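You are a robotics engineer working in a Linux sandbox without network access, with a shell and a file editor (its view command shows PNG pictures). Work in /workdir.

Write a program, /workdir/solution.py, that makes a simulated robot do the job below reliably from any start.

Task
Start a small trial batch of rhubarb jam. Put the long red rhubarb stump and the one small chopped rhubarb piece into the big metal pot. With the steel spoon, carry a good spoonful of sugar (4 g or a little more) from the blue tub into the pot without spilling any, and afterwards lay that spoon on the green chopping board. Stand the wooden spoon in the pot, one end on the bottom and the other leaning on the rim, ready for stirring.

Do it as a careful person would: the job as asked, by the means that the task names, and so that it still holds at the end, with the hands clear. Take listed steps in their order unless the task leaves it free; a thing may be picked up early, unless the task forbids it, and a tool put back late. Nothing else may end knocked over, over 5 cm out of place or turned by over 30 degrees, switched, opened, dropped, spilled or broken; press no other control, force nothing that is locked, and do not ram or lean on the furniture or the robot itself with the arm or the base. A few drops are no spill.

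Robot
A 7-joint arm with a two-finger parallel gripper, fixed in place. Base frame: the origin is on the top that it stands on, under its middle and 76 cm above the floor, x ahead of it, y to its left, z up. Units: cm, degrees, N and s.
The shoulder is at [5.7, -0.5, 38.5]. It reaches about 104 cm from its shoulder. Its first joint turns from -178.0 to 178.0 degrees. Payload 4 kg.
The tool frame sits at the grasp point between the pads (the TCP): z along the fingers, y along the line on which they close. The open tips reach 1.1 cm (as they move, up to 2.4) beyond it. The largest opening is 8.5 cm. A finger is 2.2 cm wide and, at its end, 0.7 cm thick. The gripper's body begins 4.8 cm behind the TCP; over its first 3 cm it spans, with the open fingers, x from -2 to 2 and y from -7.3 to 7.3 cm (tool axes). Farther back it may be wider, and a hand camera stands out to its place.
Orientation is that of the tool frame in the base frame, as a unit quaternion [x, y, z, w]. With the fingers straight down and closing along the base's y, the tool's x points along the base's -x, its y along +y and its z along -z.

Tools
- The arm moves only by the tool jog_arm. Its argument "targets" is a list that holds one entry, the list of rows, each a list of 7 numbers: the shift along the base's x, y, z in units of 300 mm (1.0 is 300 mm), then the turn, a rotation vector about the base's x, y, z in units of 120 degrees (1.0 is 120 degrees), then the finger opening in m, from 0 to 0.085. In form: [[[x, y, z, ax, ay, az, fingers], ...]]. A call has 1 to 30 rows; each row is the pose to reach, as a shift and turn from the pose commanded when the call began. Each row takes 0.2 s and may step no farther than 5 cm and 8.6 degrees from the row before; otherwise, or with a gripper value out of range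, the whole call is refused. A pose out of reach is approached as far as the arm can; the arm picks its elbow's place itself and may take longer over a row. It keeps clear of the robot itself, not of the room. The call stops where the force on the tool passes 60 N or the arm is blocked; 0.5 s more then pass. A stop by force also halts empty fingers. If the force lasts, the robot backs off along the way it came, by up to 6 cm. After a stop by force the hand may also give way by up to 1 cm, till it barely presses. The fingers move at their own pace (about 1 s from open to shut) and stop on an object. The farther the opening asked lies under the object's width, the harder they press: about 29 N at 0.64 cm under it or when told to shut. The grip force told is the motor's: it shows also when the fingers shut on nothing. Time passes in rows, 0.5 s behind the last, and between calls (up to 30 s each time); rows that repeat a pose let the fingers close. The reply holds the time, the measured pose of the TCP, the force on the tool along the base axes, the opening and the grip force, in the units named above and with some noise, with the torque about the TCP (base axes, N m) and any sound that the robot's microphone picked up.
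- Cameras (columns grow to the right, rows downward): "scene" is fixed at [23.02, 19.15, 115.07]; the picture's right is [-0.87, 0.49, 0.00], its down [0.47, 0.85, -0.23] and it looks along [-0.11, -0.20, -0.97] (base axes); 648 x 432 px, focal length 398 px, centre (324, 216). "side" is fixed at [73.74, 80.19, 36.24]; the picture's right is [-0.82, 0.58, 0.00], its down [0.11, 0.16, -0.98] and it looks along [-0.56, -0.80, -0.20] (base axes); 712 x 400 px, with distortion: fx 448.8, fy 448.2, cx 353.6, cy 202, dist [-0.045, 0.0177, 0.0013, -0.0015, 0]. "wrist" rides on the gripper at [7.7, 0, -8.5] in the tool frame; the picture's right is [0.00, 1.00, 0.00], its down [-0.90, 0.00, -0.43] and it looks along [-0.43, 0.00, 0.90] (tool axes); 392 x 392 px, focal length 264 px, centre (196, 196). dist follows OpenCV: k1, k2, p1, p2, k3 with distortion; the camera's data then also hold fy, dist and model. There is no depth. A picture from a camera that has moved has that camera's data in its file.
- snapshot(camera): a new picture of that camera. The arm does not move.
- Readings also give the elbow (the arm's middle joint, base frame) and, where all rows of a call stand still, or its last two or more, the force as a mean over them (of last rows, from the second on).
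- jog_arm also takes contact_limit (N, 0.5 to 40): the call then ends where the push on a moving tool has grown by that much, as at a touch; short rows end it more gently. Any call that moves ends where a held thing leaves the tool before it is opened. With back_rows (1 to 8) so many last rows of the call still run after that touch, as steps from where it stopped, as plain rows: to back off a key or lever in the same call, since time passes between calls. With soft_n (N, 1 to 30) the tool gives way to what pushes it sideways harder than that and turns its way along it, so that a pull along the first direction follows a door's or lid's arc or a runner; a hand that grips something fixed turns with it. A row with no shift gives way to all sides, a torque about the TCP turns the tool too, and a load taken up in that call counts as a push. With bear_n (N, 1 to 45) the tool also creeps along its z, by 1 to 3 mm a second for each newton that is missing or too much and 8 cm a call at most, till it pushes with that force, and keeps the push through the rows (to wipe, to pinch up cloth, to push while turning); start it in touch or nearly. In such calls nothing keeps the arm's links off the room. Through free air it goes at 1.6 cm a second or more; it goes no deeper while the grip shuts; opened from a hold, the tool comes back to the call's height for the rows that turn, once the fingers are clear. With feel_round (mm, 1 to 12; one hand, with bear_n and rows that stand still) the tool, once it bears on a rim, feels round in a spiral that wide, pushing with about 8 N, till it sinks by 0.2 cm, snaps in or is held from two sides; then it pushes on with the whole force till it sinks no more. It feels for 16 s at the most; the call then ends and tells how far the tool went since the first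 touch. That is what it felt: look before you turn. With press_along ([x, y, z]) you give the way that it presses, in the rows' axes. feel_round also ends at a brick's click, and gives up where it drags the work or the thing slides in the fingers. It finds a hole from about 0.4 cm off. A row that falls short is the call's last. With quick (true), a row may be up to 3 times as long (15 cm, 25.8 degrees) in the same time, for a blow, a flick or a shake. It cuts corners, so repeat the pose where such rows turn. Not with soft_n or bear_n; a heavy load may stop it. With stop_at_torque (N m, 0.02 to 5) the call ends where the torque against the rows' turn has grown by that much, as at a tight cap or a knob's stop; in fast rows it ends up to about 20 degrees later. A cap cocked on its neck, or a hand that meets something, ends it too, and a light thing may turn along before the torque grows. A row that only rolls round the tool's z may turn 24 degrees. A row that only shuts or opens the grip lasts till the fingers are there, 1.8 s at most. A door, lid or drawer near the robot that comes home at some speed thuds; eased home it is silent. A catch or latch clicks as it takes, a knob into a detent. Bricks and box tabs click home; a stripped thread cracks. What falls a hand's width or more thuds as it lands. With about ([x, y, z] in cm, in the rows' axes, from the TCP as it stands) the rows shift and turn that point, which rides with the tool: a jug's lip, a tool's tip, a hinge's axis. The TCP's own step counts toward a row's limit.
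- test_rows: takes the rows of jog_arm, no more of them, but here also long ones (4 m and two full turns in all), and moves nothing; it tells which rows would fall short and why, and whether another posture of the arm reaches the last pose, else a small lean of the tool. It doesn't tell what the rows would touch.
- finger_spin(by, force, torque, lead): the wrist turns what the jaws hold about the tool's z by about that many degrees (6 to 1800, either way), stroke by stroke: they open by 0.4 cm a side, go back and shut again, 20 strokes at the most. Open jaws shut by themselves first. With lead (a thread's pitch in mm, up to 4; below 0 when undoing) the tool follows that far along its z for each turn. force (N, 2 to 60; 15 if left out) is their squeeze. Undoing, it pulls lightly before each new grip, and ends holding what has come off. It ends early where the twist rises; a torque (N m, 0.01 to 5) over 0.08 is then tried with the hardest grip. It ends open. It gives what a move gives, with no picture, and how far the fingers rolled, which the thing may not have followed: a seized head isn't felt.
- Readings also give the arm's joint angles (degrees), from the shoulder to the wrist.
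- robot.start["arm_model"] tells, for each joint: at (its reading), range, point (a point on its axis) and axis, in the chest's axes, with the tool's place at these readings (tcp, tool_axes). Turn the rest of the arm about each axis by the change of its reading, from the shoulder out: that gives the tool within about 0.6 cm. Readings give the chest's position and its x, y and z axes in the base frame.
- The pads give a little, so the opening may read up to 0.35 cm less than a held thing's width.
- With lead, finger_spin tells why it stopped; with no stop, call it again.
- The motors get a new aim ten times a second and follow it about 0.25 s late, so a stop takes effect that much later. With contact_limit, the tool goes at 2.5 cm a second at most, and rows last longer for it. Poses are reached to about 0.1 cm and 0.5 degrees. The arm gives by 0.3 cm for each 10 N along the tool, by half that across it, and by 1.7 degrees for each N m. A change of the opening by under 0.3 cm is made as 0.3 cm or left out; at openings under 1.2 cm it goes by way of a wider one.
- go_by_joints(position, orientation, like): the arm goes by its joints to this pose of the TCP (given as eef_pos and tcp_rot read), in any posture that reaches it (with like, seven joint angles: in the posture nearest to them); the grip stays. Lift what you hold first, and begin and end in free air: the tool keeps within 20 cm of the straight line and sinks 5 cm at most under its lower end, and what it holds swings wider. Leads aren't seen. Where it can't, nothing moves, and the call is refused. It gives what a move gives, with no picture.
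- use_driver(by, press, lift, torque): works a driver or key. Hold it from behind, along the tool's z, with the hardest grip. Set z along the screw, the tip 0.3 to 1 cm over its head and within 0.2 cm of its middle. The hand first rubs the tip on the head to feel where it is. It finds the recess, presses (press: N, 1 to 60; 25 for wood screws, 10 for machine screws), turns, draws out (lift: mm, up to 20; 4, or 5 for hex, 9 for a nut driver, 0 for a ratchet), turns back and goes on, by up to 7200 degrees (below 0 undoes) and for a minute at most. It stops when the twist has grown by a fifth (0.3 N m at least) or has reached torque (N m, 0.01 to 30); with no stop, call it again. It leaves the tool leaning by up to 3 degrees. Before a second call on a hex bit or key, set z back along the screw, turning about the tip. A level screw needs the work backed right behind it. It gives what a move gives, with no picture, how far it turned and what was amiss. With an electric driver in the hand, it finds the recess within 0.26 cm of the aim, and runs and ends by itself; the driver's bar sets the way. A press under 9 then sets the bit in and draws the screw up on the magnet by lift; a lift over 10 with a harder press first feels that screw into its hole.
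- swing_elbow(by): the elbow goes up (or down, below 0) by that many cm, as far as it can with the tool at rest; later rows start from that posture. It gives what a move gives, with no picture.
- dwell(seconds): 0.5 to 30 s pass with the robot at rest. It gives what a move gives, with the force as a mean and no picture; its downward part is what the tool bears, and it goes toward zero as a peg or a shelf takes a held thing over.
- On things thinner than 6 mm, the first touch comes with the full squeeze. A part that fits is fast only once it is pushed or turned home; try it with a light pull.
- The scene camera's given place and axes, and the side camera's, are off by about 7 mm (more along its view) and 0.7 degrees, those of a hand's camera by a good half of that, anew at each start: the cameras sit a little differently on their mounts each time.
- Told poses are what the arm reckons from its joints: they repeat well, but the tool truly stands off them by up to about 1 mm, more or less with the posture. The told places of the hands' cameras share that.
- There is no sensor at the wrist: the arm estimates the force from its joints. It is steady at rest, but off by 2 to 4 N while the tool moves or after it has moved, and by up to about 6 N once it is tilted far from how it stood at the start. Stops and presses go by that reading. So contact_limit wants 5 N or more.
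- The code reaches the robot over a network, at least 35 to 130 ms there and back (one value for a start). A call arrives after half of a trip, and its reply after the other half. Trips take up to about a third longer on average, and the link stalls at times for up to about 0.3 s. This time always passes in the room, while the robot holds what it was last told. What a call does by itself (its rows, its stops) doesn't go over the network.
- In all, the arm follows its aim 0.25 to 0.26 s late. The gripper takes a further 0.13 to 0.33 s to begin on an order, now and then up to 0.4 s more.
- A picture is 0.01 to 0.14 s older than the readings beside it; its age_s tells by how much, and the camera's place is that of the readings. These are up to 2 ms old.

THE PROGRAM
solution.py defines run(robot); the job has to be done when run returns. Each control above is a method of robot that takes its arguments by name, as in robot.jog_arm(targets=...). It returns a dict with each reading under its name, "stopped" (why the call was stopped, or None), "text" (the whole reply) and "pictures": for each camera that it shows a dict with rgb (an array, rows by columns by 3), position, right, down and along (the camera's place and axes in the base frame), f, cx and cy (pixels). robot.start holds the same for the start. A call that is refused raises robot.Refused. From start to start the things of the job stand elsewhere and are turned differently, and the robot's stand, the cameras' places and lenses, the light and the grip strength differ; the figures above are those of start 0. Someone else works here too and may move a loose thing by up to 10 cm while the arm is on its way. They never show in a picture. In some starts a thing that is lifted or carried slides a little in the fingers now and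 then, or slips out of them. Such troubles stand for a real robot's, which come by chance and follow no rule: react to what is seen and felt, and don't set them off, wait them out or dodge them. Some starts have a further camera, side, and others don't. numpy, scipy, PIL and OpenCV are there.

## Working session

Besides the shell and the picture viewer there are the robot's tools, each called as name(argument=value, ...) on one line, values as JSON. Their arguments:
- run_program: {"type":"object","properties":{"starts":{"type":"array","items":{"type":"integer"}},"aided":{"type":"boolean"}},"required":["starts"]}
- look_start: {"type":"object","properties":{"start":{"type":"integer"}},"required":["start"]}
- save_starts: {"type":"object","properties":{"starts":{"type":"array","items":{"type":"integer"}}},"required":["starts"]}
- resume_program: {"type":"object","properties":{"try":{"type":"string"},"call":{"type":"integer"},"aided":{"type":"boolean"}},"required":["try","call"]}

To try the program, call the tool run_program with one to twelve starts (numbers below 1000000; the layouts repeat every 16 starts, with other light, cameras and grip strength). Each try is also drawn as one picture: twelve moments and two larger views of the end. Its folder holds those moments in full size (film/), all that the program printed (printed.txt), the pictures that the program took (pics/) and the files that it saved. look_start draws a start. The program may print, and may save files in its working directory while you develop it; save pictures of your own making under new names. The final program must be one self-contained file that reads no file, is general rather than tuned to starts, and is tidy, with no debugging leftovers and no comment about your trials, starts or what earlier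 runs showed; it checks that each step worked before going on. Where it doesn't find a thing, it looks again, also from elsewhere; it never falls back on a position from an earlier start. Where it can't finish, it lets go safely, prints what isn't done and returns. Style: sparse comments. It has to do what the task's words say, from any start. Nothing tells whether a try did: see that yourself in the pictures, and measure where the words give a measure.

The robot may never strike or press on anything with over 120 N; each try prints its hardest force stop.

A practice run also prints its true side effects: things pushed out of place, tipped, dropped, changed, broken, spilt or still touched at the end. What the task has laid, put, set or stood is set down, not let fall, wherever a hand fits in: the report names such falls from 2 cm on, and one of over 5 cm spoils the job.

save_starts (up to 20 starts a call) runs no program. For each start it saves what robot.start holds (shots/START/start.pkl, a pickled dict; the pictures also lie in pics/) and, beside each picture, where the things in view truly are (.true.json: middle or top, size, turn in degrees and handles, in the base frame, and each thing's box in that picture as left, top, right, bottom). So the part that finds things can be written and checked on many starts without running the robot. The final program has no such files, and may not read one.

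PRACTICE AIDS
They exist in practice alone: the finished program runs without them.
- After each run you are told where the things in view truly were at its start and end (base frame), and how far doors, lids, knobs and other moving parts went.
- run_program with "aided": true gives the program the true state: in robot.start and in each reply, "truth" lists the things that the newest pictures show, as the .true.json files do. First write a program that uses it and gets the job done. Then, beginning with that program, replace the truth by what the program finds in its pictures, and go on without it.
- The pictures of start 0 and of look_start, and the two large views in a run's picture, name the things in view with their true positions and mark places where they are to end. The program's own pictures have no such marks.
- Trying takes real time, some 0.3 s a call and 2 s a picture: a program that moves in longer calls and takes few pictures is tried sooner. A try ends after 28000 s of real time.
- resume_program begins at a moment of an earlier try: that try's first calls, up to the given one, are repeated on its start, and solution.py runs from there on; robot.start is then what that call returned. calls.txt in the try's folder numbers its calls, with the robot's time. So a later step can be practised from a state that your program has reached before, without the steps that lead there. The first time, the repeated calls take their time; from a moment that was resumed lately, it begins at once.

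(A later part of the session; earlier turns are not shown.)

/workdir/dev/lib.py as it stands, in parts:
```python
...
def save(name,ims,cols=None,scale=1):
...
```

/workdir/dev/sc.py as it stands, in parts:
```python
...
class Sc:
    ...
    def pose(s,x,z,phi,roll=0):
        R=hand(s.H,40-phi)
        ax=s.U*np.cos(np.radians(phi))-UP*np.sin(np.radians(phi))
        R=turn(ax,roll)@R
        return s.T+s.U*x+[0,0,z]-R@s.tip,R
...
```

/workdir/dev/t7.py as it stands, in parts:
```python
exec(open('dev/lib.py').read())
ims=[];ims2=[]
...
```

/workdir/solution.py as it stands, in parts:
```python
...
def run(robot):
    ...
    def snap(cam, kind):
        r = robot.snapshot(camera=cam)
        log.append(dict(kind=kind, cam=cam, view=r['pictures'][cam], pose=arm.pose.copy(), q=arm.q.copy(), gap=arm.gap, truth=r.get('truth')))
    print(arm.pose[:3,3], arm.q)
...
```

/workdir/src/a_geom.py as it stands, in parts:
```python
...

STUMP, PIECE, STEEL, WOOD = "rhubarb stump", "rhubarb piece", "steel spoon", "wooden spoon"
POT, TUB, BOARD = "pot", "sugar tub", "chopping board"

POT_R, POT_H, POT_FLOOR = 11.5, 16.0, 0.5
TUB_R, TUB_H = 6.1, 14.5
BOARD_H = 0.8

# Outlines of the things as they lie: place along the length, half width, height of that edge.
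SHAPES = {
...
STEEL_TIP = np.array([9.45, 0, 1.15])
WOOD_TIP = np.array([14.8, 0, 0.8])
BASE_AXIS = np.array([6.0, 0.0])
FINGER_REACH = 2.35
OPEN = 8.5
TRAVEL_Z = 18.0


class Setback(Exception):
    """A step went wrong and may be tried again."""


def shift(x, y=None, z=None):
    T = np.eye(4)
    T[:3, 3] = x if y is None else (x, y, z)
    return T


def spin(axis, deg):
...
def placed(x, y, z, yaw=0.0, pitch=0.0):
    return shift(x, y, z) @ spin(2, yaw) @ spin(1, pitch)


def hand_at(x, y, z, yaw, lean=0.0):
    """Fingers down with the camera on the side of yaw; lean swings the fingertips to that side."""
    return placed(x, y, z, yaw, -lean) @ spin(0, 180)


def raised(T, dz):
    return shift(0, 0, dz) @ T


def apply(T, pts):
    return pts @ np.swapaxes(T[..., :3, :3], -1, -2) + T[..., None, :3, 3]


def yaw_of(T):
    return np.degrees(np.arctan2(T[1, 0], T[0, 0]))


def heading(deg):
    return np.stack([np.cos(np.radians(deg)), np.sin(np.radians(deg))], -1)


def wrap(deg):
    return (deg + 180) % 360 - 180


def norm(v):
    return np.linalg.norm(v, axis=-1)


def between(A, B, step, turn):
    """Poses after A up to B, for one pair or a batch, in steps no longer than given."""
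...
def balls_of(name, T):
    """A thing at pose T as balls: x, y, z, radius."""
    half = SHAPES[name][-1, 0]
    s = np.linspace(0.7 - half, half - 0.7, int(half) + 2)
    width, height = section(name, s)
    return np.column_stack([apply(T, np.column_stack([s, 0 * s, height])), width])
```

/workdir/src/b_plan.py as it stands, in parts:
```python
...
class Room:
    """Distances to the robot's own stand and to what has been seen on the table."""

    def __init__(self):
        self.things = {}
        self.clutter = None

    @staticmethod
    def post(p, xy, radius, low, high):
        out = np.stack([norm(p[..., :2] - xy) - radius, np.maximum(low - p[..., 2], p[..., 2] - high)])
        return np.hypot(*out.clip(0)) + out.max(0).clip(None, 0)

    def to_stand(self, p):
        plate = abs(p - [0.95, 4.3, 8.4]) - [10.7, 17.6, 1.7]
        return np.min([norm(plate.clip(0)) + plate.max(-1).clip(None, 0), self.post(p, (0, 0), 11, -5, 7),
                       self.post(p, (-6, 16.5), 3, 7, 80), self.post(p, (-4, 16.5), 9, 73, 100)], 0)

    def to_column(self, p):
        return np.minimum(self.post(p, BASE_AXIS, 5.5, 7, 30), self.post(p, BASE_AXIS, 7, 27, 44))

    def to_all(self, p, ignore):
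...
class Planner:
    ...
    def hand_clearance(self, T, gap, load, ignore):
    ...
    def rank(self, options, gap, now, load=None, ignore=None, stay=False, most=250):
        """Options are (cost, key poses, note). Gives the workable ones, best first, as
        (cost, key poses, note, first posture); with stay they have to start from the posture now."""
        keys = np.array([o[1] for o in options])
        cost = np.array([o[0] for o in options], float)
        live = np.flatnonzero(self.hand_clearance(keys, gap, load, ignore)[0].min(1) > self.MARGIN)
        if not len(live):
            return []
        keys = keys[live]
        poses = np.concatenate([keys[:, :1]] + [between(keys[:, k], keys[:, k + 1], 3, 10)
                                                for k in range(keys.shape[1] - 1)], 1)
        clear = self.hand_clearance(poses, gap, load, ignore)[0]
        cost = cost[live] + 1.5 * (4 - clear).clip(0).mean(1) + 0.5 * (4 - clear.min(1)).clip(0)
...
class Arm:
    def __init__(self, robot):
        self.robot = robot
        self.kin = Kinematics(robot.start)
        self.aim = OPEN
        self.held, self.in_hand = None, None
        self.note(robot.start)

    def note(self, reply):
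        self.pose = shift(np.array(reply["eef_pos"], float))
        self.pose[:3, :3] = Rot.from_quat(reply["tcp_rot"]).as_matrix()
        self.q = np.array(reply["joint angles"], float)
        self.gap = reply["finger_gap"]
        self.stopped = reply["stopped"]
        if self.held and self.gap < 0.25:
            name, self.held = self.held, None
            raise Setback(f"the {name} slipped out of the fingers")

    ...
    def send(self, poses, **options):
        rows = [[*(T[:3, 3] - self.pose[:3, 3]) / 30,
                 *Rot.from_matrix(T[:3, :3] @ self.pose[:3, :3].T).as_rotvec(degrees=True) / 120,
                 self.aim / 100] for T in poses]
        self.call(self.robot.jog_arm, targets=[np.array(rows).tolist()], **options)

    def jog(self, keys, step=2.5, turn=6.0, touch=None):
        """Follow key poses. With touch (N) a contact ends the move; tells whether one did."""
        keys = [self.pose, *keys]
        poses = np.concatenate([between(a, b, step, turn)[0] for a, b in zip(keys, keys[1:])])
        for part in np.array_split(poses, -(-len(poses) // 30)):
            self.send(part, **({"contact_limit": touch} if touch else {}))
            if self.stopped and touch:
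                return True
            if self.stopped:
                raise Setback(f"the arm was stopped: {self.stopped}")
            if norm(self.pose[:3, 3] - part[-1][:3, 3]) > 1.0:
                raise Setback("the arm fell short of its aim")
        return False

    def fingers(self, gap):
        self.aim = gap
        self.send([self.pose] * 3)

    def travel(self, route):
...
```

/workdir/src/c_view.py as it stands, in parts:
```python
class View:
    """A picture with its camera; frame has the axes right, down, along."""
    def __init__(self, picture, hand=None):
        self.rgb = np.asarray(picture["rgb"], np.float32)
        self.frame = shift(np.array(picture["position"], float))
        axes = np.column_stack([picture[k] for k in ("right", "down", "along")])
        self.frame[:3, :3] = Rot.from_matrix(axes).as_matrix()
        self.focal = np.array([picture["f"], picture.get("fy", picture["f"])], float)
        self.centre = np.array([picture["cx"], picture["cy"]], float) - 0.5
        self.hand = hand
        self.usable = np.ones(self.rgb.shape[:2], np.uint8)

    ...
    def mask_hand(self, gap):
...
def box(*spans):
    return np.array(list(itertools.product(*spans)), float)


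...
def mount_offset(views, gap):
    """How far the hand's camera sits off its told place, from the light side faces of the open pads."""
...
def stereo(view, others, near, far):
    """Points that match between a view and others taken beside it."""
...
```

View /workdir/pics/a.png

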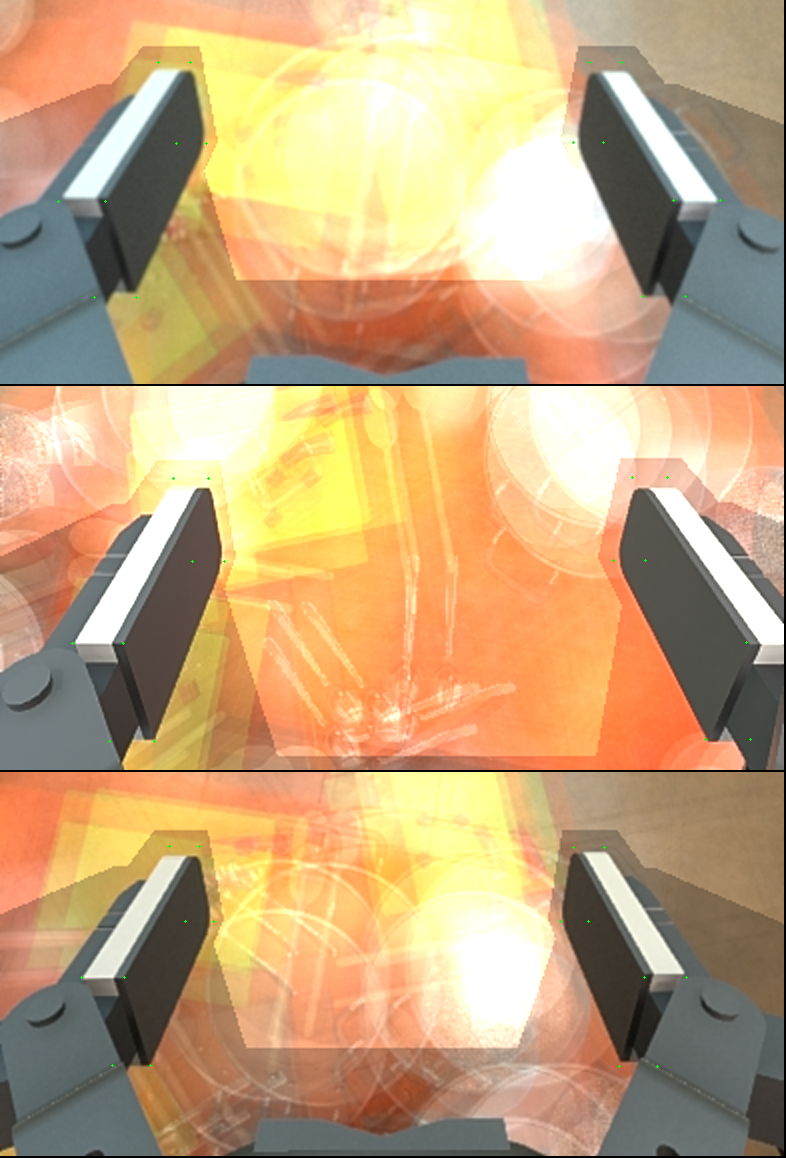

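View /workdir/pics/b.png

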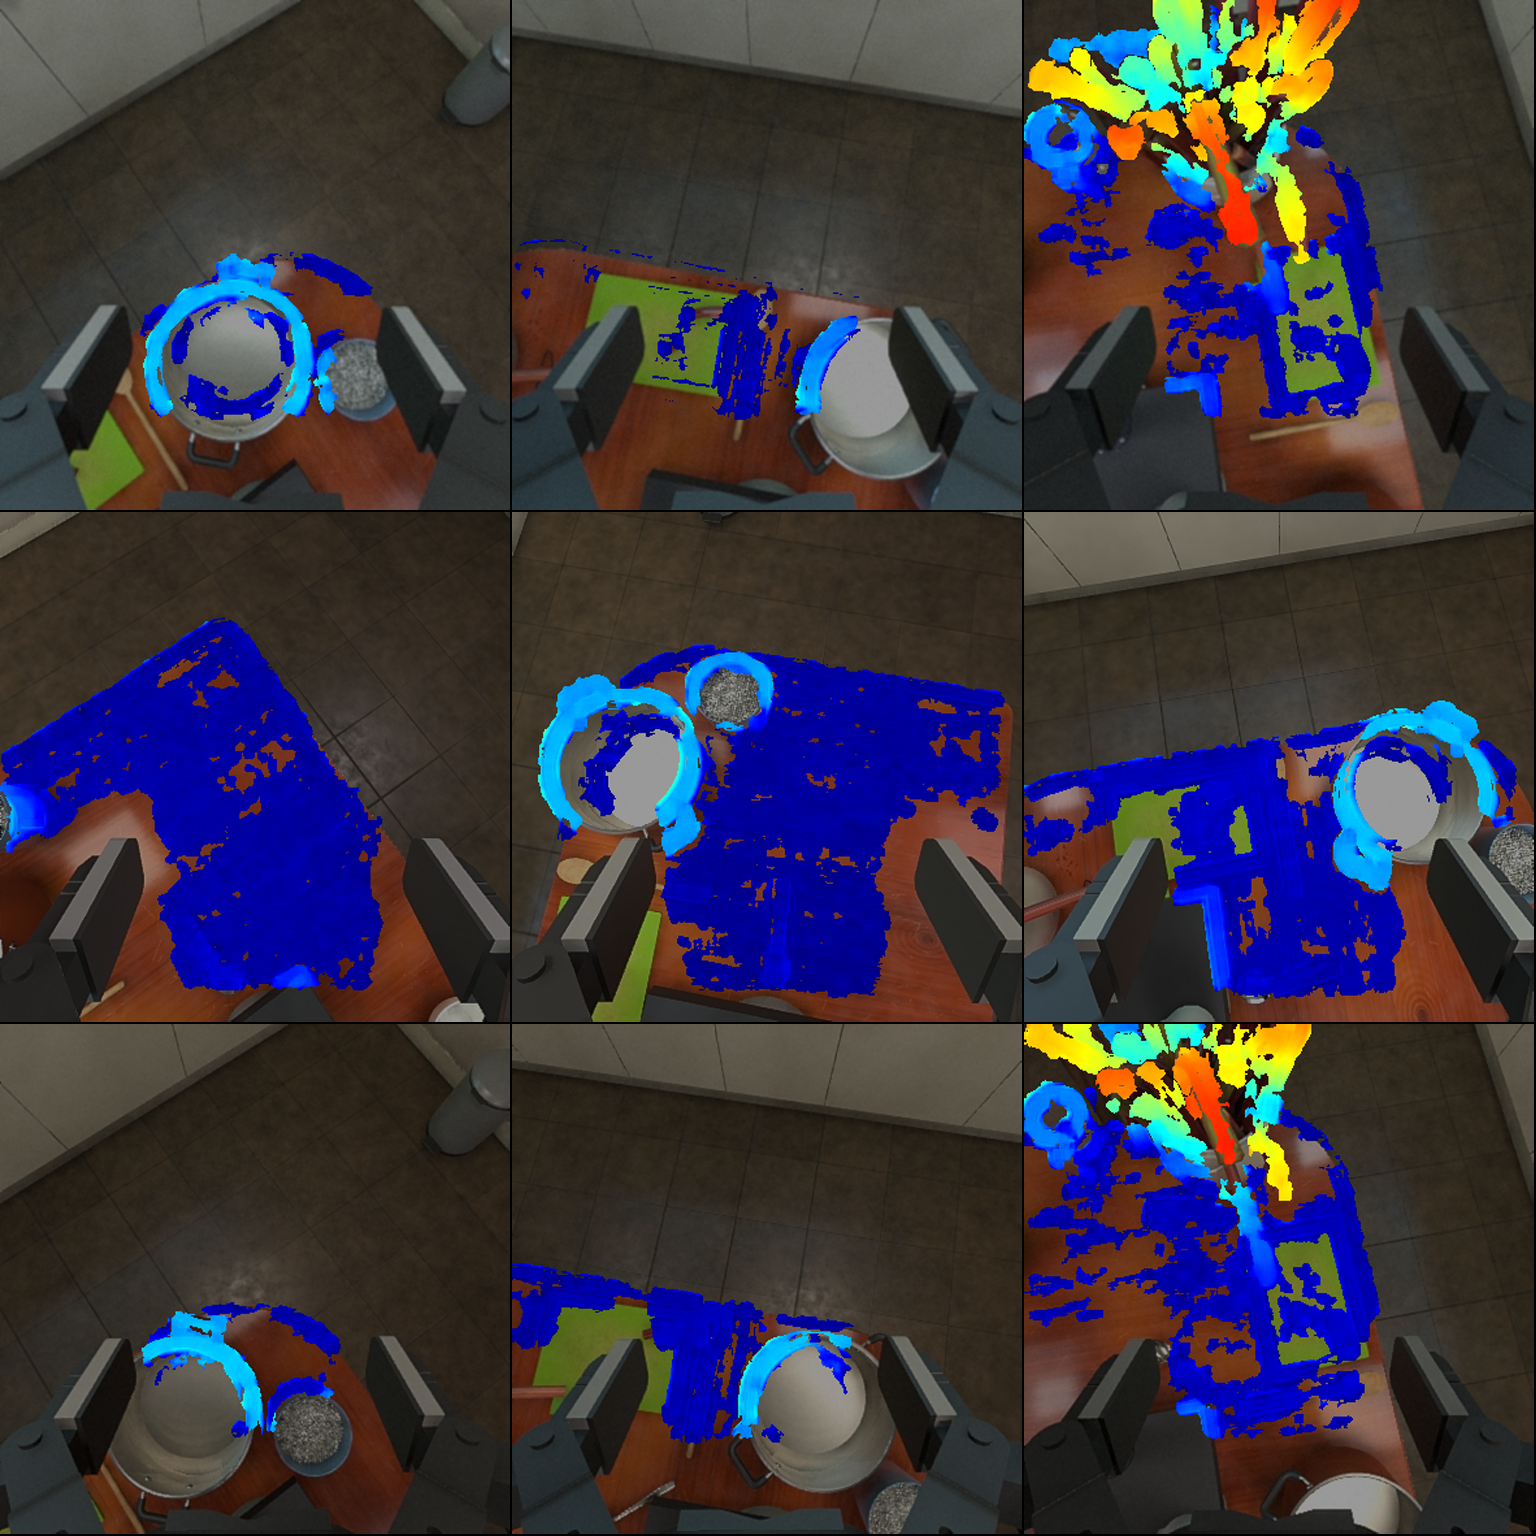

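```bash
cd /workdir; cat > src/e_cook.py <<'E'


def grip(s, lean, flipped, clearance):
    """The hand in a lying thing's frame, its fingertips at s and that far above the support."""
    z = clearance + 1.1 * abs(np.sin(np.radians(lean)))
    return hand_at(s, 0, z, 180 * flipped, lean) @ shift(0, 0, -FINGER_REACH)


def way_down(hand):
    back = hand @ shift(0, 0, -14)
    return [raised(back, hand[2, 3] + TRAVEL_Z + 0.5 - back[2, 3]), hand @ shift(0, 0, -5), hand]


def apart(A, B):
    return norm(A[:3, 3] - B[:3, 3]), abs(wrap(yaw_of(A) - yaw_of(B)))


class Cook:
    def __init__(self, robot):
        self.arm = Arm(robot)
        self.room = Room()
        self.things = self.room.things
        self.planner = Planner(self.arm.kin, self.room)
        self.eyes = Eyes(robot, self.arm, self.room)
        self.lost = {}
        self.sugar_level = self.sugar_place = self.empty_spoon = None
        self.loaded = False

    def rank(self, options, gap=None, load=None, **how):
        load = self.arm.load if load is None else load
        return self.planner.rank(options, gap or self.arm.gap, self.arm.q, load, **how)

    def go(self, options, floor=TRAVEL_Z, **how):
        """Travel to the first pose of the best workable option; gives its poses and its note."""
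        for _, keys, note, q in self.rank(options, **how)[:6]:
            route = self.planner.route(self.arm.q, q, self.arm.gap, self.arm.load, floor)
            if route:
                self.arm.travel(route)
                return keys, note
        raise Setback("no clear way for the arm")

    def rise(self, height=TRAVEL_Z + 1):
        """Take the hand, and what it holds, up clear of everything."""
        here = self.arm.pose
        lift = height - self.planner.hand_clearance(here, self.arm.gap, self.arm.load, None)[1]
        if lift < 0.5:
            return
        ways = [(0, 0, 0)] + [(*(far * heading(a)), far / 5) for far in (4, 9) for a in range(0, 360, 45)]
        options = []
        for (x, y, cost), first in itertools.product(ways, (2.5, 7)):
            keys = [raised(here, min(first, lift)), shift(x, y, min(first, lift)) @ here, shift(x, y, lift) @ here]
            options.append((cost, keys, None))
        ranked = self.rank(options, stay=True)
        self.arm.jog(ranked[0][1] if ranked else [raised(here, lift)], step=2)

    def view_from(self, point, height, baseline=0.0):
        """Take pictures of a point from that height: one, or three beside each other for depth."""
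        options = []
        for yaw, tilt, extra in itertools.product(range(0, 360, 20), (0, 10, 20, 30), (0, 6)):
            T = hand_at(0, 0, height + extra, yaw, tilt + 17)
            eye = apply(T, self.eyes.mount)[0]
            T[:2, 3] = point[:2] - eye[:2] - (eye[2] - point[2]) * np.tan(np.radians(tilt)) * heading(yaw)
            keys = [T @ shift(0, -baseline, 0), T, T @ shift(0.9 * baseline, 0, 0.43 * baseline)]
            options.append((abs(tilt - 5) / 12 + extra / 4, keys, None))
        keys, _ = self.go(options, floor=TRAVEL_Z if self.room.clutter else SURVEY_Z)
        views = [self.eyes.shoot()]
        for key in keys[1:] if baseline else []:
            self.arm.jog([key])
            views.append(self.eyes.shoot())
        return views

    def sweep(self, bearings, radius, baseline=0.0):
        for bearing in bearings:
            try:
                yield self.view_from(np.append(BASE_AXIS + radius * heading(bearing), 0), SURVEY_Z + 5, baseline)
            except Setback as trouble:
                print(f"no view toward {bearing} degrees: {trouble}")

    def survey(self):
        self.rise(SURVEY_Z + 2)
        groups = list(self.sweep((-40, 10, 55, 100), 42, 5.0))
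        if not groups:
            raise Setback("the table could not be looked over")
        self.eyes.survey(groups)
        for name in (POT, TUB, BOARD, WOOD, STEEL, STUMP, PIECE):
            if name not in self.things:
                self.search(name)

    def search(self, name):
        """Look for a thing around where it was last, then all over the table."""
        last = self.things.pop(name, self.lost.pop(name, None))
        self.rise()
        for height in () if last is None else (30, 45):
            try:
                if self.eyes.find(name, self.view_from(last[:3, 3] * [1, 1, 0], height), last, 25):
                    return
            except Setback as trouble:
                print(f"no view of the {name}: {trouble}")
        for views in itertools.chain(self.sweep((80, 30, -20, -70), 45), self.sweep((-30, 15, 60), 65),
                                     self.sweep((105, 140, 175, -110), 40)):
            if self.eyes.find(name, views):
                return
        raise Setback(f"the {name} is nowhere to be seen")

    def need(self, *names):
        for name in names:
            if name not in self.things:
                self.search(name)

    def recheck(self, name):
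        """Look at a thing from here; gives how it stands off from what was thought, or None if that is much."""
        before = self.things[name]
        if not self.eyes.find(name, [self.eyes.shoot()], before, 13):
            self.search(name)
            return None
        after = self.things[name]
        far, turn = apart(before, after)
        if name in (POT, TUB):
            return shift(after[:3, 3] - before[:3, 3]) if far < 1.2 else None
        return after @ np.linalg.inv(before) if far < 1.2 and turn < (50 if name == PIECE else 8) else None

    def approach(self, name, options, **how):
        """Go to where the best option begins and make sure that the thing is still where it was."""
        self.need(name)
        for _ in range(5):
            keys, note = self.go(options(self.things[name]), **how)
            correction = self.recheck(name)
            if correction is not None:
                return correction @ keys, note
        raise Setback(f"the {name} does not stay put")

    def take(self, name, grips):
        opening, least, most = GRASPS[name]
        self.arm.fingers(OPEN)
        keys, hold = self.approach(name, lambda T: [(cost, way_down(T @ g), g) for cost, g in grips],
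                                   gap=opening, ignore=name)
        self.arm.jog([keys[1]], gap=max(opening, 5.5))
        correction = self.recheck(name)
        if correction is None:
            raise Setback(f"the {name} has been moved")
        self.arm.jog([correction @ keys[1]], gap=opening)
        if self.arm.jog([correction @ keys[2]], step=0.5, touch=7):
            short = norm(self.arm.pose[:3, 3] - (correction @ keys[2])[:3, 3])
            self.arm.jog([raised(self.arm.pose, 0.3)])
            if short > 0.7:
                raise Setback(f"the fingers met something on the way to the {name}")
        self.arm.fingers(0)
        if not least < self.arm.gap < most:
            self.arm.fingers(opening)
            raise Setback(f"the fingers missed the {name}")
        in_hand = np.linalg.inv(self.arm.pose) @ self.things.pop(name)
        in_hand[1, 3] = 0
        self.arm.held, self.arm.in_hand = name, in_hand
        self.rise()
        self.eyes.check_hold()

    def hand_for(self, pose):
        return pose @ np.linalg.inv(self.arm.in_hand)

    def set_down(self, keys):
        """Bring the held thing down to the last pose, let go and come back the same way."""
        name = self.arm.held
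        self.arm.jog(keys[:-1])
        if self.arm.jog(keys[-1:], step=0.5, turn=1.5, touch=6):
            if norm(self.arm.pose[:3, 3] - keys[-1][:3, 3]) > 1.2:
                self.arm.jog(keys[-2::-1])
                raise Setback(f"the {name} met something on its way down")
        self.things[name] = self.arm.pose @ self.arm.in_hand
        self.arm.held = None
        self.arm.fingers(self.arm.gap + 1.8)

    def add_rhubarb(self, name):
        if self.arm.held != name:
            self.need(name, POT)
            if self.room.in_pot(name):
                return
            quarters = (0, 90, 180, 270) if name == PIECE else (0, 180)
            self.take(name, [(abs(lean) / 8, spin(2, a) @ grip(0, lean, 0, 0.25))
                             for a in quarters for lean in (0, 10, -10, 20)])

        def options(pot):
            for yaw, back, side in itertools.product(range(0, 360, 20), (0, 2.2, 4), (-3, 3)):
                x, y = pot[:2, 3] - back * heading(yaw) + side * heading(yaw + 90)
                turned = yaw + yaw_of(self.arm.pose @ self.arm.in_hand) - yaw_of(self.arm.pose)
                hand = self.hand_for(placed(x, y, POT_FLOOR + 0.05, turned))
                yield 0, [raised(hand, dz) for dz in (30, 18, 2.5, 0)], None

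        keys, _ = self.approach(POT, lambda pot: list(options(pot)), gap=self.arm.gap + 1.8)
        self.set_down(keys)
        self.arm.jog(keys[-2::-1])
        self.confirm(name, self.room.in_pot, "in the pot")

    def confirm(self, name, test, where):
        self.arm.fingers(OPEN)
        if not self.eyes.find(name, [self.eyes.shoot()], self.things[name], 8):
            self.search(name)
        if not test(name):
            raise Setback(f"the {name} is not {where}")

    def fetch_spoon(self):
        """Take the steel spoon slantwise from behind, after laying it handier if that can't be done."""
        scooping = [(abs(lean - 40) / 8 + abs(s + 1.3), grip(s, lean, 0, 0.15))
                    for s in (-1.3, -2) for lean in (40, 35, 45)]

        def handy(poses):
            return self.rank([(cost + c, way_down(T @ g), T) for cost, T in poses for c, g in scooping],
                             gap=GRASPS[STEEL][0], load=np.empty((0, 4)), ignore=STEEL)

        self.need(STEEL)
        if not self.arm.held and not handy([(0, self.things[STEEL])]):
            self.take(STEEL, [(abs(lean - 10) / 30 + abs(s) / 2, grip(s, lean, flipped, 0.15))
                              for s in (-1, 1, -3) for lean in (-30, -15, 0, 15, 30, 45) for flipped in (0, 1)])
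            here = self.arm.pose[:3, 3]
            places = [(norm(T[:2, 3] - here[:2]) / 15, T) for T in self.eyes.bare_places()]
            keys, _ = self.go([(cost, way_down(self.hand_for(raised(T, 0.05))), None)
                               for cost, T in {id(r[2]): (r[0], r[2]) for r in handy(places)[::-1]}.values()])
            self.set_down(keys)
            self.arm.jog(keys[-2::-1])
        self.take(STEEL, scooping)

    def spoon_path(self, origin, bearing, path):
        """Hand poses for the steel spoon's tip at (ahead, height, pitch) from a place."""
        return [self.hand_for(placed(*(origin + u * heading(bearing)), z, bearing, pitch) @ shift(-STEEL_TIP))
                for u, z, pitch in path]

    def dig(self, exit_pitch):
        z = self.sugar_level
        steeper = max(0, 5 * (9.5 - z))
        return np.array([(2.5, 19.5, 0), (1, 17, 45), (-1.2, z + 1.5, 62 + steeper / 2),
                         (-0.3, z - 1.2, 58 + steeper), (2.1, z - 2.1, 50 + steeper),
                         (3.3, z - 1.8, exit_pitch + steeper), (3.3, z + 2.5, exit_pitch),
                         (3, 14.5, 20), (2.5, 17.5, 0), (2.5, 19.5, 0)])

    def pour_point(self):
        pot = self.things[POT][:2, 3]
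        toward = self.things[STUMP][:2, 3] - pot if self.room.in_pot(STUMP) else np.zeros(2)
        return pot + toward * 2 / max(norm(toward), 2)

    def scoop(self):
        def options(tub):
            for bearing in range(0, 360, 15):
                keys = self.spoon_path(tub[:2, 3], bearing, [(-1, 26, 0), *self.dig(44)])
                for turn in (0, -35, 35, -70, 70):
                    yield abs(turn) / 70, keys + self.spoon_path(self.pour_point(), bearing + turn, POUR), bearing

        self.need(POT)
        _, bearing = self.approach(TUB, lambda tub: list(options(tub)), ignore=TUB)
        self.empty_spoon = self.eyes.check_hold()
        exit_pitch = 44
        for _ in range(4):
            path = smooth(self.dig(exit_pitch), (8, 6, 4, 5, 5, 9, 5, 6, 3))
            poses = self.spoon_path(self.things[TUB][:2, 3], bearing, path)
            self.arm.jog(poses[:1])
            self.loaded = True
            self.arm.jog(poses[1:], turn=7)
            grams = self.eyes.sugar_on_spoon(self.empty_spoon)
            print(f"about {grams:.1f} g of sugar on the spoon")
            if LEAST_SUGAR <= grams <= MOST_SUGAR:
                return
            exit_pitch += 5 if grams > MOST_SUGAR else -5
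        raise Setback("no good spoonful of sugar came up")

    def pour(self):
        def plan(path):
            bearing = yaw_of(self.arm.pose @ self.arm.in_hand)
            ranked = self.rank([(abs(turn) / 70, [self.arm.pose, *self.spoon_path(self.pour_point(), bearing + turn, path)],
                                 bearing + turn) for turn in range(-90, 91, 10)], stay=True, ignore=TUB)
            if not ranked:
                raise Setback("no clear way to pour")
            return ranked[0][1:3]

        for _ in range(4):
            keys, bearing = plan(POUR)
            self.arm.jog(eased(self.arm.pose, keys[1]))
            if self.recheck(POT) is not None:
                break
        else:
            raise Setback("the pot does not stay put")
        self.arm.jog(self.spoon_path(self.pour_point(), bearing, smooth(POUR, (8, 8, 10, 8))))
        tipped = self.arm.pose
        self.arm.send([raised(tipped, dz) for dz in (1.2, 0, 1.2, 0, 0, 0)])
        self.loaded = False
        self.sugar_place = np.linalg.inv(self.things[POT]) @ shift(*self.pour_point(), 0)
        self.arm.jog(self.spoon_path(self.pour_point(), bearing, smooth(POUR[::-1], (5, 5, 4, 4))))

    def add_sugar(self):
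        if self.sugar_level is None:
            self.need(TUB)
            self.arm.fingers(OPEN)
            views = self.view_from(self.things[TUB][:3, 3] + [0, 0, 10], 24, 2.5)
            self.sugar_level = self.eyes.sugar_level(views)
        if self.arm.held != STEEL:
            self.fetch_spoon()
        if not self.loaded:
            self.scoop()
        self.pour()

    def lay_spoon(self):
        if self.arm.held != STEEL:
            self.need(STEEL, BOARD)
            if self.room.on_board(STEEL):
                return
            self.fetch_spoon()

        def options(board):
            for x, y, yaw in itertools.product((0, -3, 3, -5.5, 5.5), (0, -3, 3), range(0, 360, 15)):
                place = placed(x, y, BOARD_H + 0.05, yaw)
                margin = (BOARD_HALF - abs(balls_of(STEEL, place)[:, :2]).max(0)).min()
                if margin > 2:
                    yield (7 - margin) / 3 + np.hypot(x, y) / 6, way_down(self.hand_for(board @ place)), None

        self.eyes.check_hold()
        keys, _ = self.approach(BOARD, lambda board: list(options(board)), gap=self.arm.gap + 1.8)
        self.set_down(keys)
        self.arm.jog(keys[-2::-1])
        self.confirm(STEEL, self.room.on_board, "on the board")

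    def stand_spoon(self):
        def options(pot, hold):
            sugar = None if self.sugar_place is None else (pot @ self.sugar_place)[:2, 3]
            for bearing, out in itertools.product(range(0, 360, 15), (6.5, 5)):
                foot = pot[:2, 3] + out * heading(bearing)
                pitch = leaning_pitch(out)
                keys = [placed(*foot, z, bearing, pitch + more) @ shift(-WOOD_TIP) @ hold
                        for z, more in ((24, 10), (4, 10), (POT_FLOOR + 0.3, 6), (POT_FLOOR + 0.1, 0))]
                cost = 0 if sugar is None else (7 - norm(foot - sugar)).clip(0)
                yield cost + (6.5 - out) / 3, keys, None

        def lower_part(hold):
            balls = balls_of(WOOD, np.linalg.inv(hold))
            return balls[len(balls) // 3:]

        if self.arm.held != WOOD:
            self.need(WOOD, POT)
            grips = []
            for s, lean, flipped in itertools.product((-3,), (0, 15, -15), (0, 1)):
                hold = grip(s, lean, flipped, 0.12)
                ranked = self.rank(list(options(self.things[POT], hold)), gap=3, load=lower_part(hold), ignore=WOOD)
                grips += [(r[0] + abs(lean) / 15, hold) for r in ranked[:1]]
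            self.take(WOOD, grips)
        hold = np.linalg.inv(self.arm.in_hand)
        keys, _ = self.approach(POT, lambda pot: list(options(pot, hold)), gap=3, load=lower_part(hold))
        self.set_down(keys)
        self.arm.jog([self.arm.pose @ shift(0, 0, -4)], step=1)
        self.rise(26)
        self.eyes.check_standing()

    def recover(self):
        if self.arm.dropped:
            name, place = self.arm.dropped
            self.lost[name], self.arm.dropped, self.loaded = place, None, False
        self.rise()

    def attempt(self, step, *arguments):
        for _ in range(6):
            try:
                self.recover()
                step(*arguments)
                return True
            except Setback as trouble:
                print(f"setback: {trouble}")
        return False


def smooth(path, rows):
    marks = np.cumsum([0, *rows])
    return np.column_stack([np.interp(np.arange(marks[-1] + 1), marks, c) for c in np.transpose(path)])


def eased(A, B):
    """Poses from A to B that start and stop gently."""
    fine = between(A, B, 0.05, 0.15)[0]
    share = (1 - np.cos(np.linspace(0, np.pi, len(fine) // 20 + 4)[1:])) / 2
    return fine[np.round(share * (len(fine) - 1)).astype(int)]


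def leaning_pitch(out):
    """The wooden spoon's slope with its tip that far past the pot's middle and its handle on the rim."""
    run, rise = out + POT_R - 0.3, POT_H - POT_FLOOR
    return np.degrees(np.arctan2(rise, run) + np.arcsin(WOOD_TIP[2] / np.hypot(rise, run)))


def run(robot):
    cook = Cook(robot)
    steps = [("looking over the table", cook.survey),
             ("the rhubarb stump into the pot", cook.add_rhubarb, STUMP),
             ("the rhubarb piece into the pot", cook.add_rhubarb, PIECE),
             ("the sugar into the pot", cook.add_sugar),
             ("the steel spoon onto the board", cook.lay_spoon),
             ("the wooden spoon into the pot", cook.stand_spoon)]
    for title, *step in steps:
        print(title, "done" if cook.attempt(*step) else "NOT done")
E
python - <<'E'
import re
s=open('/workdir/src/a_geom.py').read()
s=s.replace("BOARD_H = 0.8\n","BOARD_H = 0.8\nBOARD_HALF = np.array([14.9, 10.15])\n")
s=s.replace("TRAVEL_Z = 18.0\n","""TRAVEL_Z = 18.0
SURVEY_Z = 56.0

# The fingers' opening on the way to a thing, and the least and most that they may read once they hold it.
GRASPS = {STUMP: (5.5, 1.2, 3.4), PIECE: (5.0, 1.2, 3.2), STEEL: (3.6, 0.35, 1.6), WOOD: (3.8, 0.6, 1.8)}
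# The steel spoon's tip over the pot: ahead, height, pitch.
POUR = np.array([(0, 21, 0), (0, 17, 12), (0, 12, 30), (0, 11, 62), (-0.5, 11.5, 95)])
LEAST_SUGAR, MOST_SUGAR = 4.8, 9.0
""")
open('/workdir/src/a_geom.py','w').write(s)
s=open('/workdir/src/b_plan.py').read()
s=s.replace("""    @staticmethod
    def post(""","""    def in_pot(self, name):
        return name in self.things and norm(self.things[name][:2, 3] - self.things[POT][:2, 3]) < POT_R

    def on_board(self, name):
        balls = balls_of(name, np.linalg.inv(self.things[BOARD]) @ self.things[name])
        return bool((abs(balls[:, :2]) < BOARD_HALF).all())

    @staticmethod
    def post(""")
s=s.replace("self.held, self.in_hand = None, None\n","self.held = self.in_hand = self.dropped = None\n")
s=s.replace("""            name, self.held = self.held, None
            raise Setback(f"the {name} slipped out of the fingers")""","""            self.dropped, self.held = (self.held, self.pose @ self.in_hand), None
            raise Setback(f"the {self.dropped[0]} slipped out of the fingers")""")
s=s.replace('''    def jog(self, keys, step=2.5, turn=6.0, touch=None):
        """Follow key poses. With touch (N) a contact ends the move; tells whether one did."""
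''','''    def jog(self, keys, step=2.5, turn=6.0, touch=None, gap=None):
        """Follow key poses. With touch (N) a contact ends the move; tells whether one did."""
        self.aim = gap or self.aim
''')
s=s.replace('''        self.aim = gap
        self.send([self.pose] * 3)''','''        if gap != self.aim:
            self.aim = gap
            self.send([self.pose] * 3)''')
s=s.replace('''        keys = np.array([o[1] for o in options])
''','''        if not options:
            return []
        keys = np.array([o[1] for o in options])
''')
open('/workdir/src/b_plan.py','w').write(s)
E
cat > dev/truth_eyes.py <<'E'

import pickle, time
TRUE = {STUMP: 'rhubarb stump', PIECE: 'rhubarb piece', STEEL: 'spoon', WOOD: 'wooden spoon', POT: 'stock pot', TUB: 'sugar tub', BOARD: 'chopping board'}
def true_pose(name, truth):
    for t in truth:
        if t['name'] == TRUE[name]:
            T = placed(t['centre'][0], t['centre'][1], t['foot_top_z'][0], t['yaw'])
            return T @ shift(0, 1.75, 0) if name == BOARD else T
class Eyes:
    def __init__(self, robot, arm, room):
        np.set_printoptions(precision=2, suppress=True, linewidth=200)
        self.robot, self.arm, self.room = robot, arm, room
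        self.mount = apply(np.linalg.inv(arm.pose), np.array([robot.start['pictures']['wrist']['position']], float))
        self.offset = np.zeros(3)
        self.log = []
    def shoot(self):
        r = self.robot.snapshot(camera='wrist')
        v = View(r['pictures']['wrist'], self.arm.pose)
        v.truth = r['truth']['things'] if isinstance(r['truth'], dict) else r['truth']
        v.entry = dict(view=r['pictures']['wrist'], pose=self.arm.pose.copy(), gap=self.arm.gap, truth=v.truth, held=self.arm.held, in_hand=self.arm.in_hand, use=[])
        self.log.append(v.entry)
        v.frame[:3, 3] += v.hand[:3, :3] @ self.offset
        v.mask_hand(self.arm.gap)
        pickle.dump(dict(log=self.log, start=self.robot.start, clutter=None if self.room.clutter is None else self.room.clutter.data), open('log.pkl', 'wb'))
        return v
    def survey(self, groups):
        views = sum(groups, [])
        self.offset, _ = mount_offset(views, self.arm.gap)
        for v in views:
            v.frame[:3, 3] += v.hand[:3, :3] @ self.offset
            v.usable[:] = 1
            v.mask_hand(self.arm.gap)
            v.entry['use'].append(('survey',))
        for name in TRUE:
            self.find(name, views)
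        p = np.vstack([stereo(b, [a, c], 13, 300) for a, b, c in groups])
        p = p[(p[:, 2] > 4) & (self.room.to_stand(p) > 3) & (self.room.to_column(p) > 4)]
        for name, r in ((POT, 20), (TUB, 10)):
            p = p[(norm(p[:, :2] - self.room.things[name][:2, 3]) > r) | (p[:, 2] > 22)]
        cells, counts = np.unique(np.round(p), axis=0, return_counts=True)
        self.room.clutter = cKDTree(cells[counts >= 3])
        print('offset', self.offset, 'clutter', self.room.clutter.n)
    def find(self, name, views, near=None, reach=None):
        for v in views:
            T = true_pose(name, v.truth)
            v.entry['use'].append(('find', name, near, reach))
            if T is not None:
                self.room.things[name] = T
                if near is not None: print('  find', name, np.array(apart(T, near)), 'at', self.arm.pose[:3, 3], self.arm.q)
                return True
        return False
    def check_hold(self):
        v = self.shoot()
        v.entry['use'].append(('hold',))
        print('  hold', self.arm.held, self.arm.gap, (self.arm.pose @ self.arm.in_hand)[:3, 3], [(t['centre'], t['yaw'], t['tilt'], t['foot_top_z']) for t in v.truth if t['name'] == TRUE[self.arm.held]])
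        return v
    def bare_places(self):
        out = []
        for x, y, yaw in itertools.product(range(-8, 32, 4), range(-20, 48, 4), range(0, 360, 30)):
            T = placed(x, y, 0, yaw)
            p = apply(T, box(np.linspace(-11, 11, 9), (-4, 0, 4), (1,)))
            b = apply(np.linalg.inv(self.room.things[BOARD]), p)
            if (abs(b[:, :2]) < BOARD_HALF + (1, 4)).all(1).any() or self.room.to_all(p * [1, 1, 0] + [0, 0, 2], None).min() < 1 or self.room.to_stand(p + [0, 0, 7]).min() < 0.5: continue
            if min(norm(p[:, :2] - self.room.things[n][:2, 3]).min() - r for n, r in ((POT, 13), (TUB, 8))) < 0 or y < 20 and self.room.things[POT][1, 3] < 10: continue
            out.append(T)
        return out
    def sugar_level(self, views):
        for v in views: v.entry['use'].append(('level',))
        self.find(TUB, views[1:], self.room.things[TUB], 13)
        p = stereo(views[1], views[::2], 12, 50)
        p = p[norm(p[:, :2] - self.room.things[TUB][:2, 3]) < 4]
        print('  level', len(p), np.percentile(p[:, 2], [10, 50, 90]))
        return 10.0
    def sugar_on_spoon(self, empty):
        self.shoot().entry['use'].append(('load',))
        return 6
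    def check_standing(self):
        self.shoot().entry['use'].append(('standing',))
E
cat > dev/build_truth.sh <<'E'
cd /workdir; cat src/a_geom.py src/b_plan.py src/c_view.py dev/truth_eyes.py src/e_cook.py > solution.py
E
sh dev/build_truth.sh; python -c "import solution"
```

```text
(no output)
```

run_program(starts=[12], aided=true)

```text
start 12: the program ran to its end; ended at 124 s after 79 calls; force stops 0; side effects: piece was dropped, not set down; rhubarb piece was let fall 18 cm into its place; picture: runs/014_start12/film.png
truly, at the start (base frame, cm): rhubarb stump middle [40.0, 28.3, 1.7], turned -76.0 degrees; stock pot middle [33.0, -4.0, 8.0], turned -45.0 degrees; rhubarb piece middle [32.2, 34.3, 1.6], turned -55.0 degrees; spoon middle [9.1, 33.7, 0.9], turned 163.0 degrees; sugar tub middle [18.0, -20.0, 7.3], turned -90.0 degrees; chopping board middle [32.6, 37.9, 0.4], turned -89.0 degrees; wooden spoon middle [32.0, 18.0, 0.8], turned 0.0 degrees; pot top [33.0, -4.0, 0.5], turned -45.0 degrees
truly, at the end (base frame, cm): rhubarb stump middle [40.0, 28.3, 1.7], turned -76.0 degrees; stock pot middle [33.0, -4.0, 8.0], turned -45.0 degrees; rhubarb piece middle [30.9, 33.2, 1.6], turned -56.0 degrees; spoon middle [34.3, 40.7, 1.7], turned 106.0 degrees; sugar tub middle [18.0, -20.0, 7.3], turned -90.0 degrees; chopping board middle [32.6, 37.9, 0.4], turned -89.0 degrees; wooden spoon middle [32.0, 18.0, 0.8], turned 0.0 degrees; pot top [33.0, -4.0, 0.5], turned -45.0 degrees; rhubarb stalk middle [29.8, 63.7, 20.2], turned -89.0 degrees; rhubarb stalk middle [23.9, 63.9, 14.2], turned -85.0 degrees; rhubarb stalk middle [20.4, 65.2, 19.9], turned -140.0 degrees; rhubarb stalk middle [27.3, 68.6, 14.1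], turned -122.0 degrees; rhubarb stalk middle [32.3, 71.1, 20.7], turned -71.0 degrees; rhubarb stalk middle [22.1, 67.8, 26.8], turned -81.0 degrees; wrist strap middle [18.1, 60.3, 0.2]; rhubarb stalk middle [18.9, 66.8, 12.6], turned -161.0 degrees
truly, parts that move: shutter button slides from 0 (shut) to 2 (open) mm: -0 at the start, -0 to -0 on the way, -0 at the end
offset [ 0.08  0.48 -0.34] clutter 1911
looking over the table done
setback: no clear way for the arm
setback: no clear way for the arm
setback: no clear way for the arm
setback: no clear way for the arm
setback: no clear way for the arm
setback: no clear way for the arm
the rhubarb stump into the pot NOT done
  find rhubarb piece [0. 0.] at [36.79 37.47 22.11] [ 26.3  57.5 -48.3  69.7  29.6  86.1 143.1]
  find rhubarb piece [0. 0.] at [34.26 35.81  8.36] [ 26.1  66.6 -43.8  81.   35.6  67.9 139. ]
  hold rhubarb piece 2.0 [32.26 34.2  19.04] [([32.3, 34.1, 19.8], -55.0, 0, [19.0, 20.6])]
setback: no clear way for the arm
setback: no clear way for the arm
setback: no clear way for the arm
setback: no clear way for the arm
setback: no clear way for the arm
setback: no clear way for the arm
the rhubarb piece into the pot NOT done
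  find sugar tub [0. 0.] at [ 17.16 -24.9   24.12] [-102.8   32.9  -36.   111.4    5.    64.6  144.5]
  level 5222 [10.26 10.48 10.76]
  find steel spoon [0. 0.] at [19.22 30.58 21.2 ] [ 17.5  38.4 -32.3 114.6 -15.1  49.1 128. ]
  find steel spoon [0. 0.] at [14.4  32.1   6.76] [ 25.2  59.5 -30.  119.8 -13.2  22.5 130.4]
setback: the steel spoon slipped out of the fingers
  find steel spoon [6.5  0.99] at [19.34 33.75 30.04] [ 24.7  31.4 -38.7  99.9  -4.9  68.3 121.1]
  find steel spoon [0. 0.] at [19.65 30.18 21.1 ] [ 16.4  38.5 -31.9 115.1 -15.8  48.8 128.8]
  find steel spoon [0. 0.] at [14.74 31.81  6.65] [ 24.8  59.3 -29.3 120.3 -14.8  22.  131.8]
  hold steel spoon 0.92 [ 9.53 33.55 19.5 ] [([9.5, 33.6, 20.5], 162.0, 4, [19.5, 21.5])]
setback: no clear way for the arm
setback: no clear way for the arm
setback: no clear way for the arm
setback: no clear way for the arm
setback: no clear way for the arm
the sugar into the pot NOT done
  hold steel spoon 0.92 [ 9.53 33.55 19.5 ] [([9.5, 33.5, 20.5], 162.0, 4, [19.5, 21.5])]
  find chopping board [0. 0.] at [37.36 30.51 22.03] [ -3.3  37.2 -33.  115.7 -32.   31.3 110. ]
  find steel spoon [0.21 0.07] at [37.35 30.56 22.12] [ -3.2  37.1 -33.3 115.4 -31.1  31.4 108.8]
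the steel spoon onto the board done
setback: no clear way for the arm
setback: no clear way for the arm
setback: no clear way for the arm
setback: no clear way for the arm
setback: no clear way for the arm
setback: no clear way for the arm
the wooden spoon into the pot NOT done
```

```bash
cd /workdir; cat runs/014_start12/calls.txt | sed -n 45,62p; cat > dev/t8.py <<'E'
exec(open('dev/lib.py').read())
d=pickle.load(open('runs/014_start12/log.pkl','rb'))
c=d['clutter']
im=np.zeros((900,900,3))
for x,y,z in c[np.argsort(c[:,2])]:
    cv2.circle(im,(int(450-(y-20)*6),int(450-(x-20)*6)),3,cv2.applyColorMap(np.array([[min(255,z*4.3)]],np.uint8),cv2.COLORMAP_JET)[0,0,::-1].tolist(),-1)
for t in d['log'][4]['truth']:
    if 'centre' in t: cv2.putText(im,t['name'],(int(450-(t['centre'][1]-20)*6),int(450-(t['centre'][0]-20)*6)),0,.4,(255,255,255))
save('a',im); save('b',[e['view']['rgb'] for e in d['log'][1:12:3]+d['log'][12:]],5)
print(c[(c[:,1]<36)])
E
python dev/t8.py
```

```text
45 68.2 s snapshot
46 69.2 s jog_arm
47 69.4 s snapshot
48 72.4 s go_by_joints
49 75.0 s go_by_joints
50 77.6 s go_by_joints
51 77.8 s snapshot
52 79.8 s jog_arm
53 80.0 s snapshot
54 81.3 s jog_arm
55 84.2 s jog_arm
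56 86.0 s jog_arm
57 87.3 s jog_arm
58 89.6 s jog_arm
59 91.9 s go_by_joints
60 92.0 s snapshot
61 94.5 s jog_arm
62 96.3 s go_by_joints
[[22. 20.  5.]
 [22. 28.  4.]
 [27. 24.  5.]
 [27. 25.  6.]
 [27. 26.  5.]
 [27. 32.  5.]
 [27. 33.  5.]
 [28. 33.  6.]
 [29. 23.  8.]
 [29. 24.  8.]
 [34. 20.  5.]
 [34. 24.  5.]
 [35. 23.  6.]
 [36. 23.  7.]
 [36. 24.  5.]
 [41. 32.  5.]
 [48. 29.  5.]]
```

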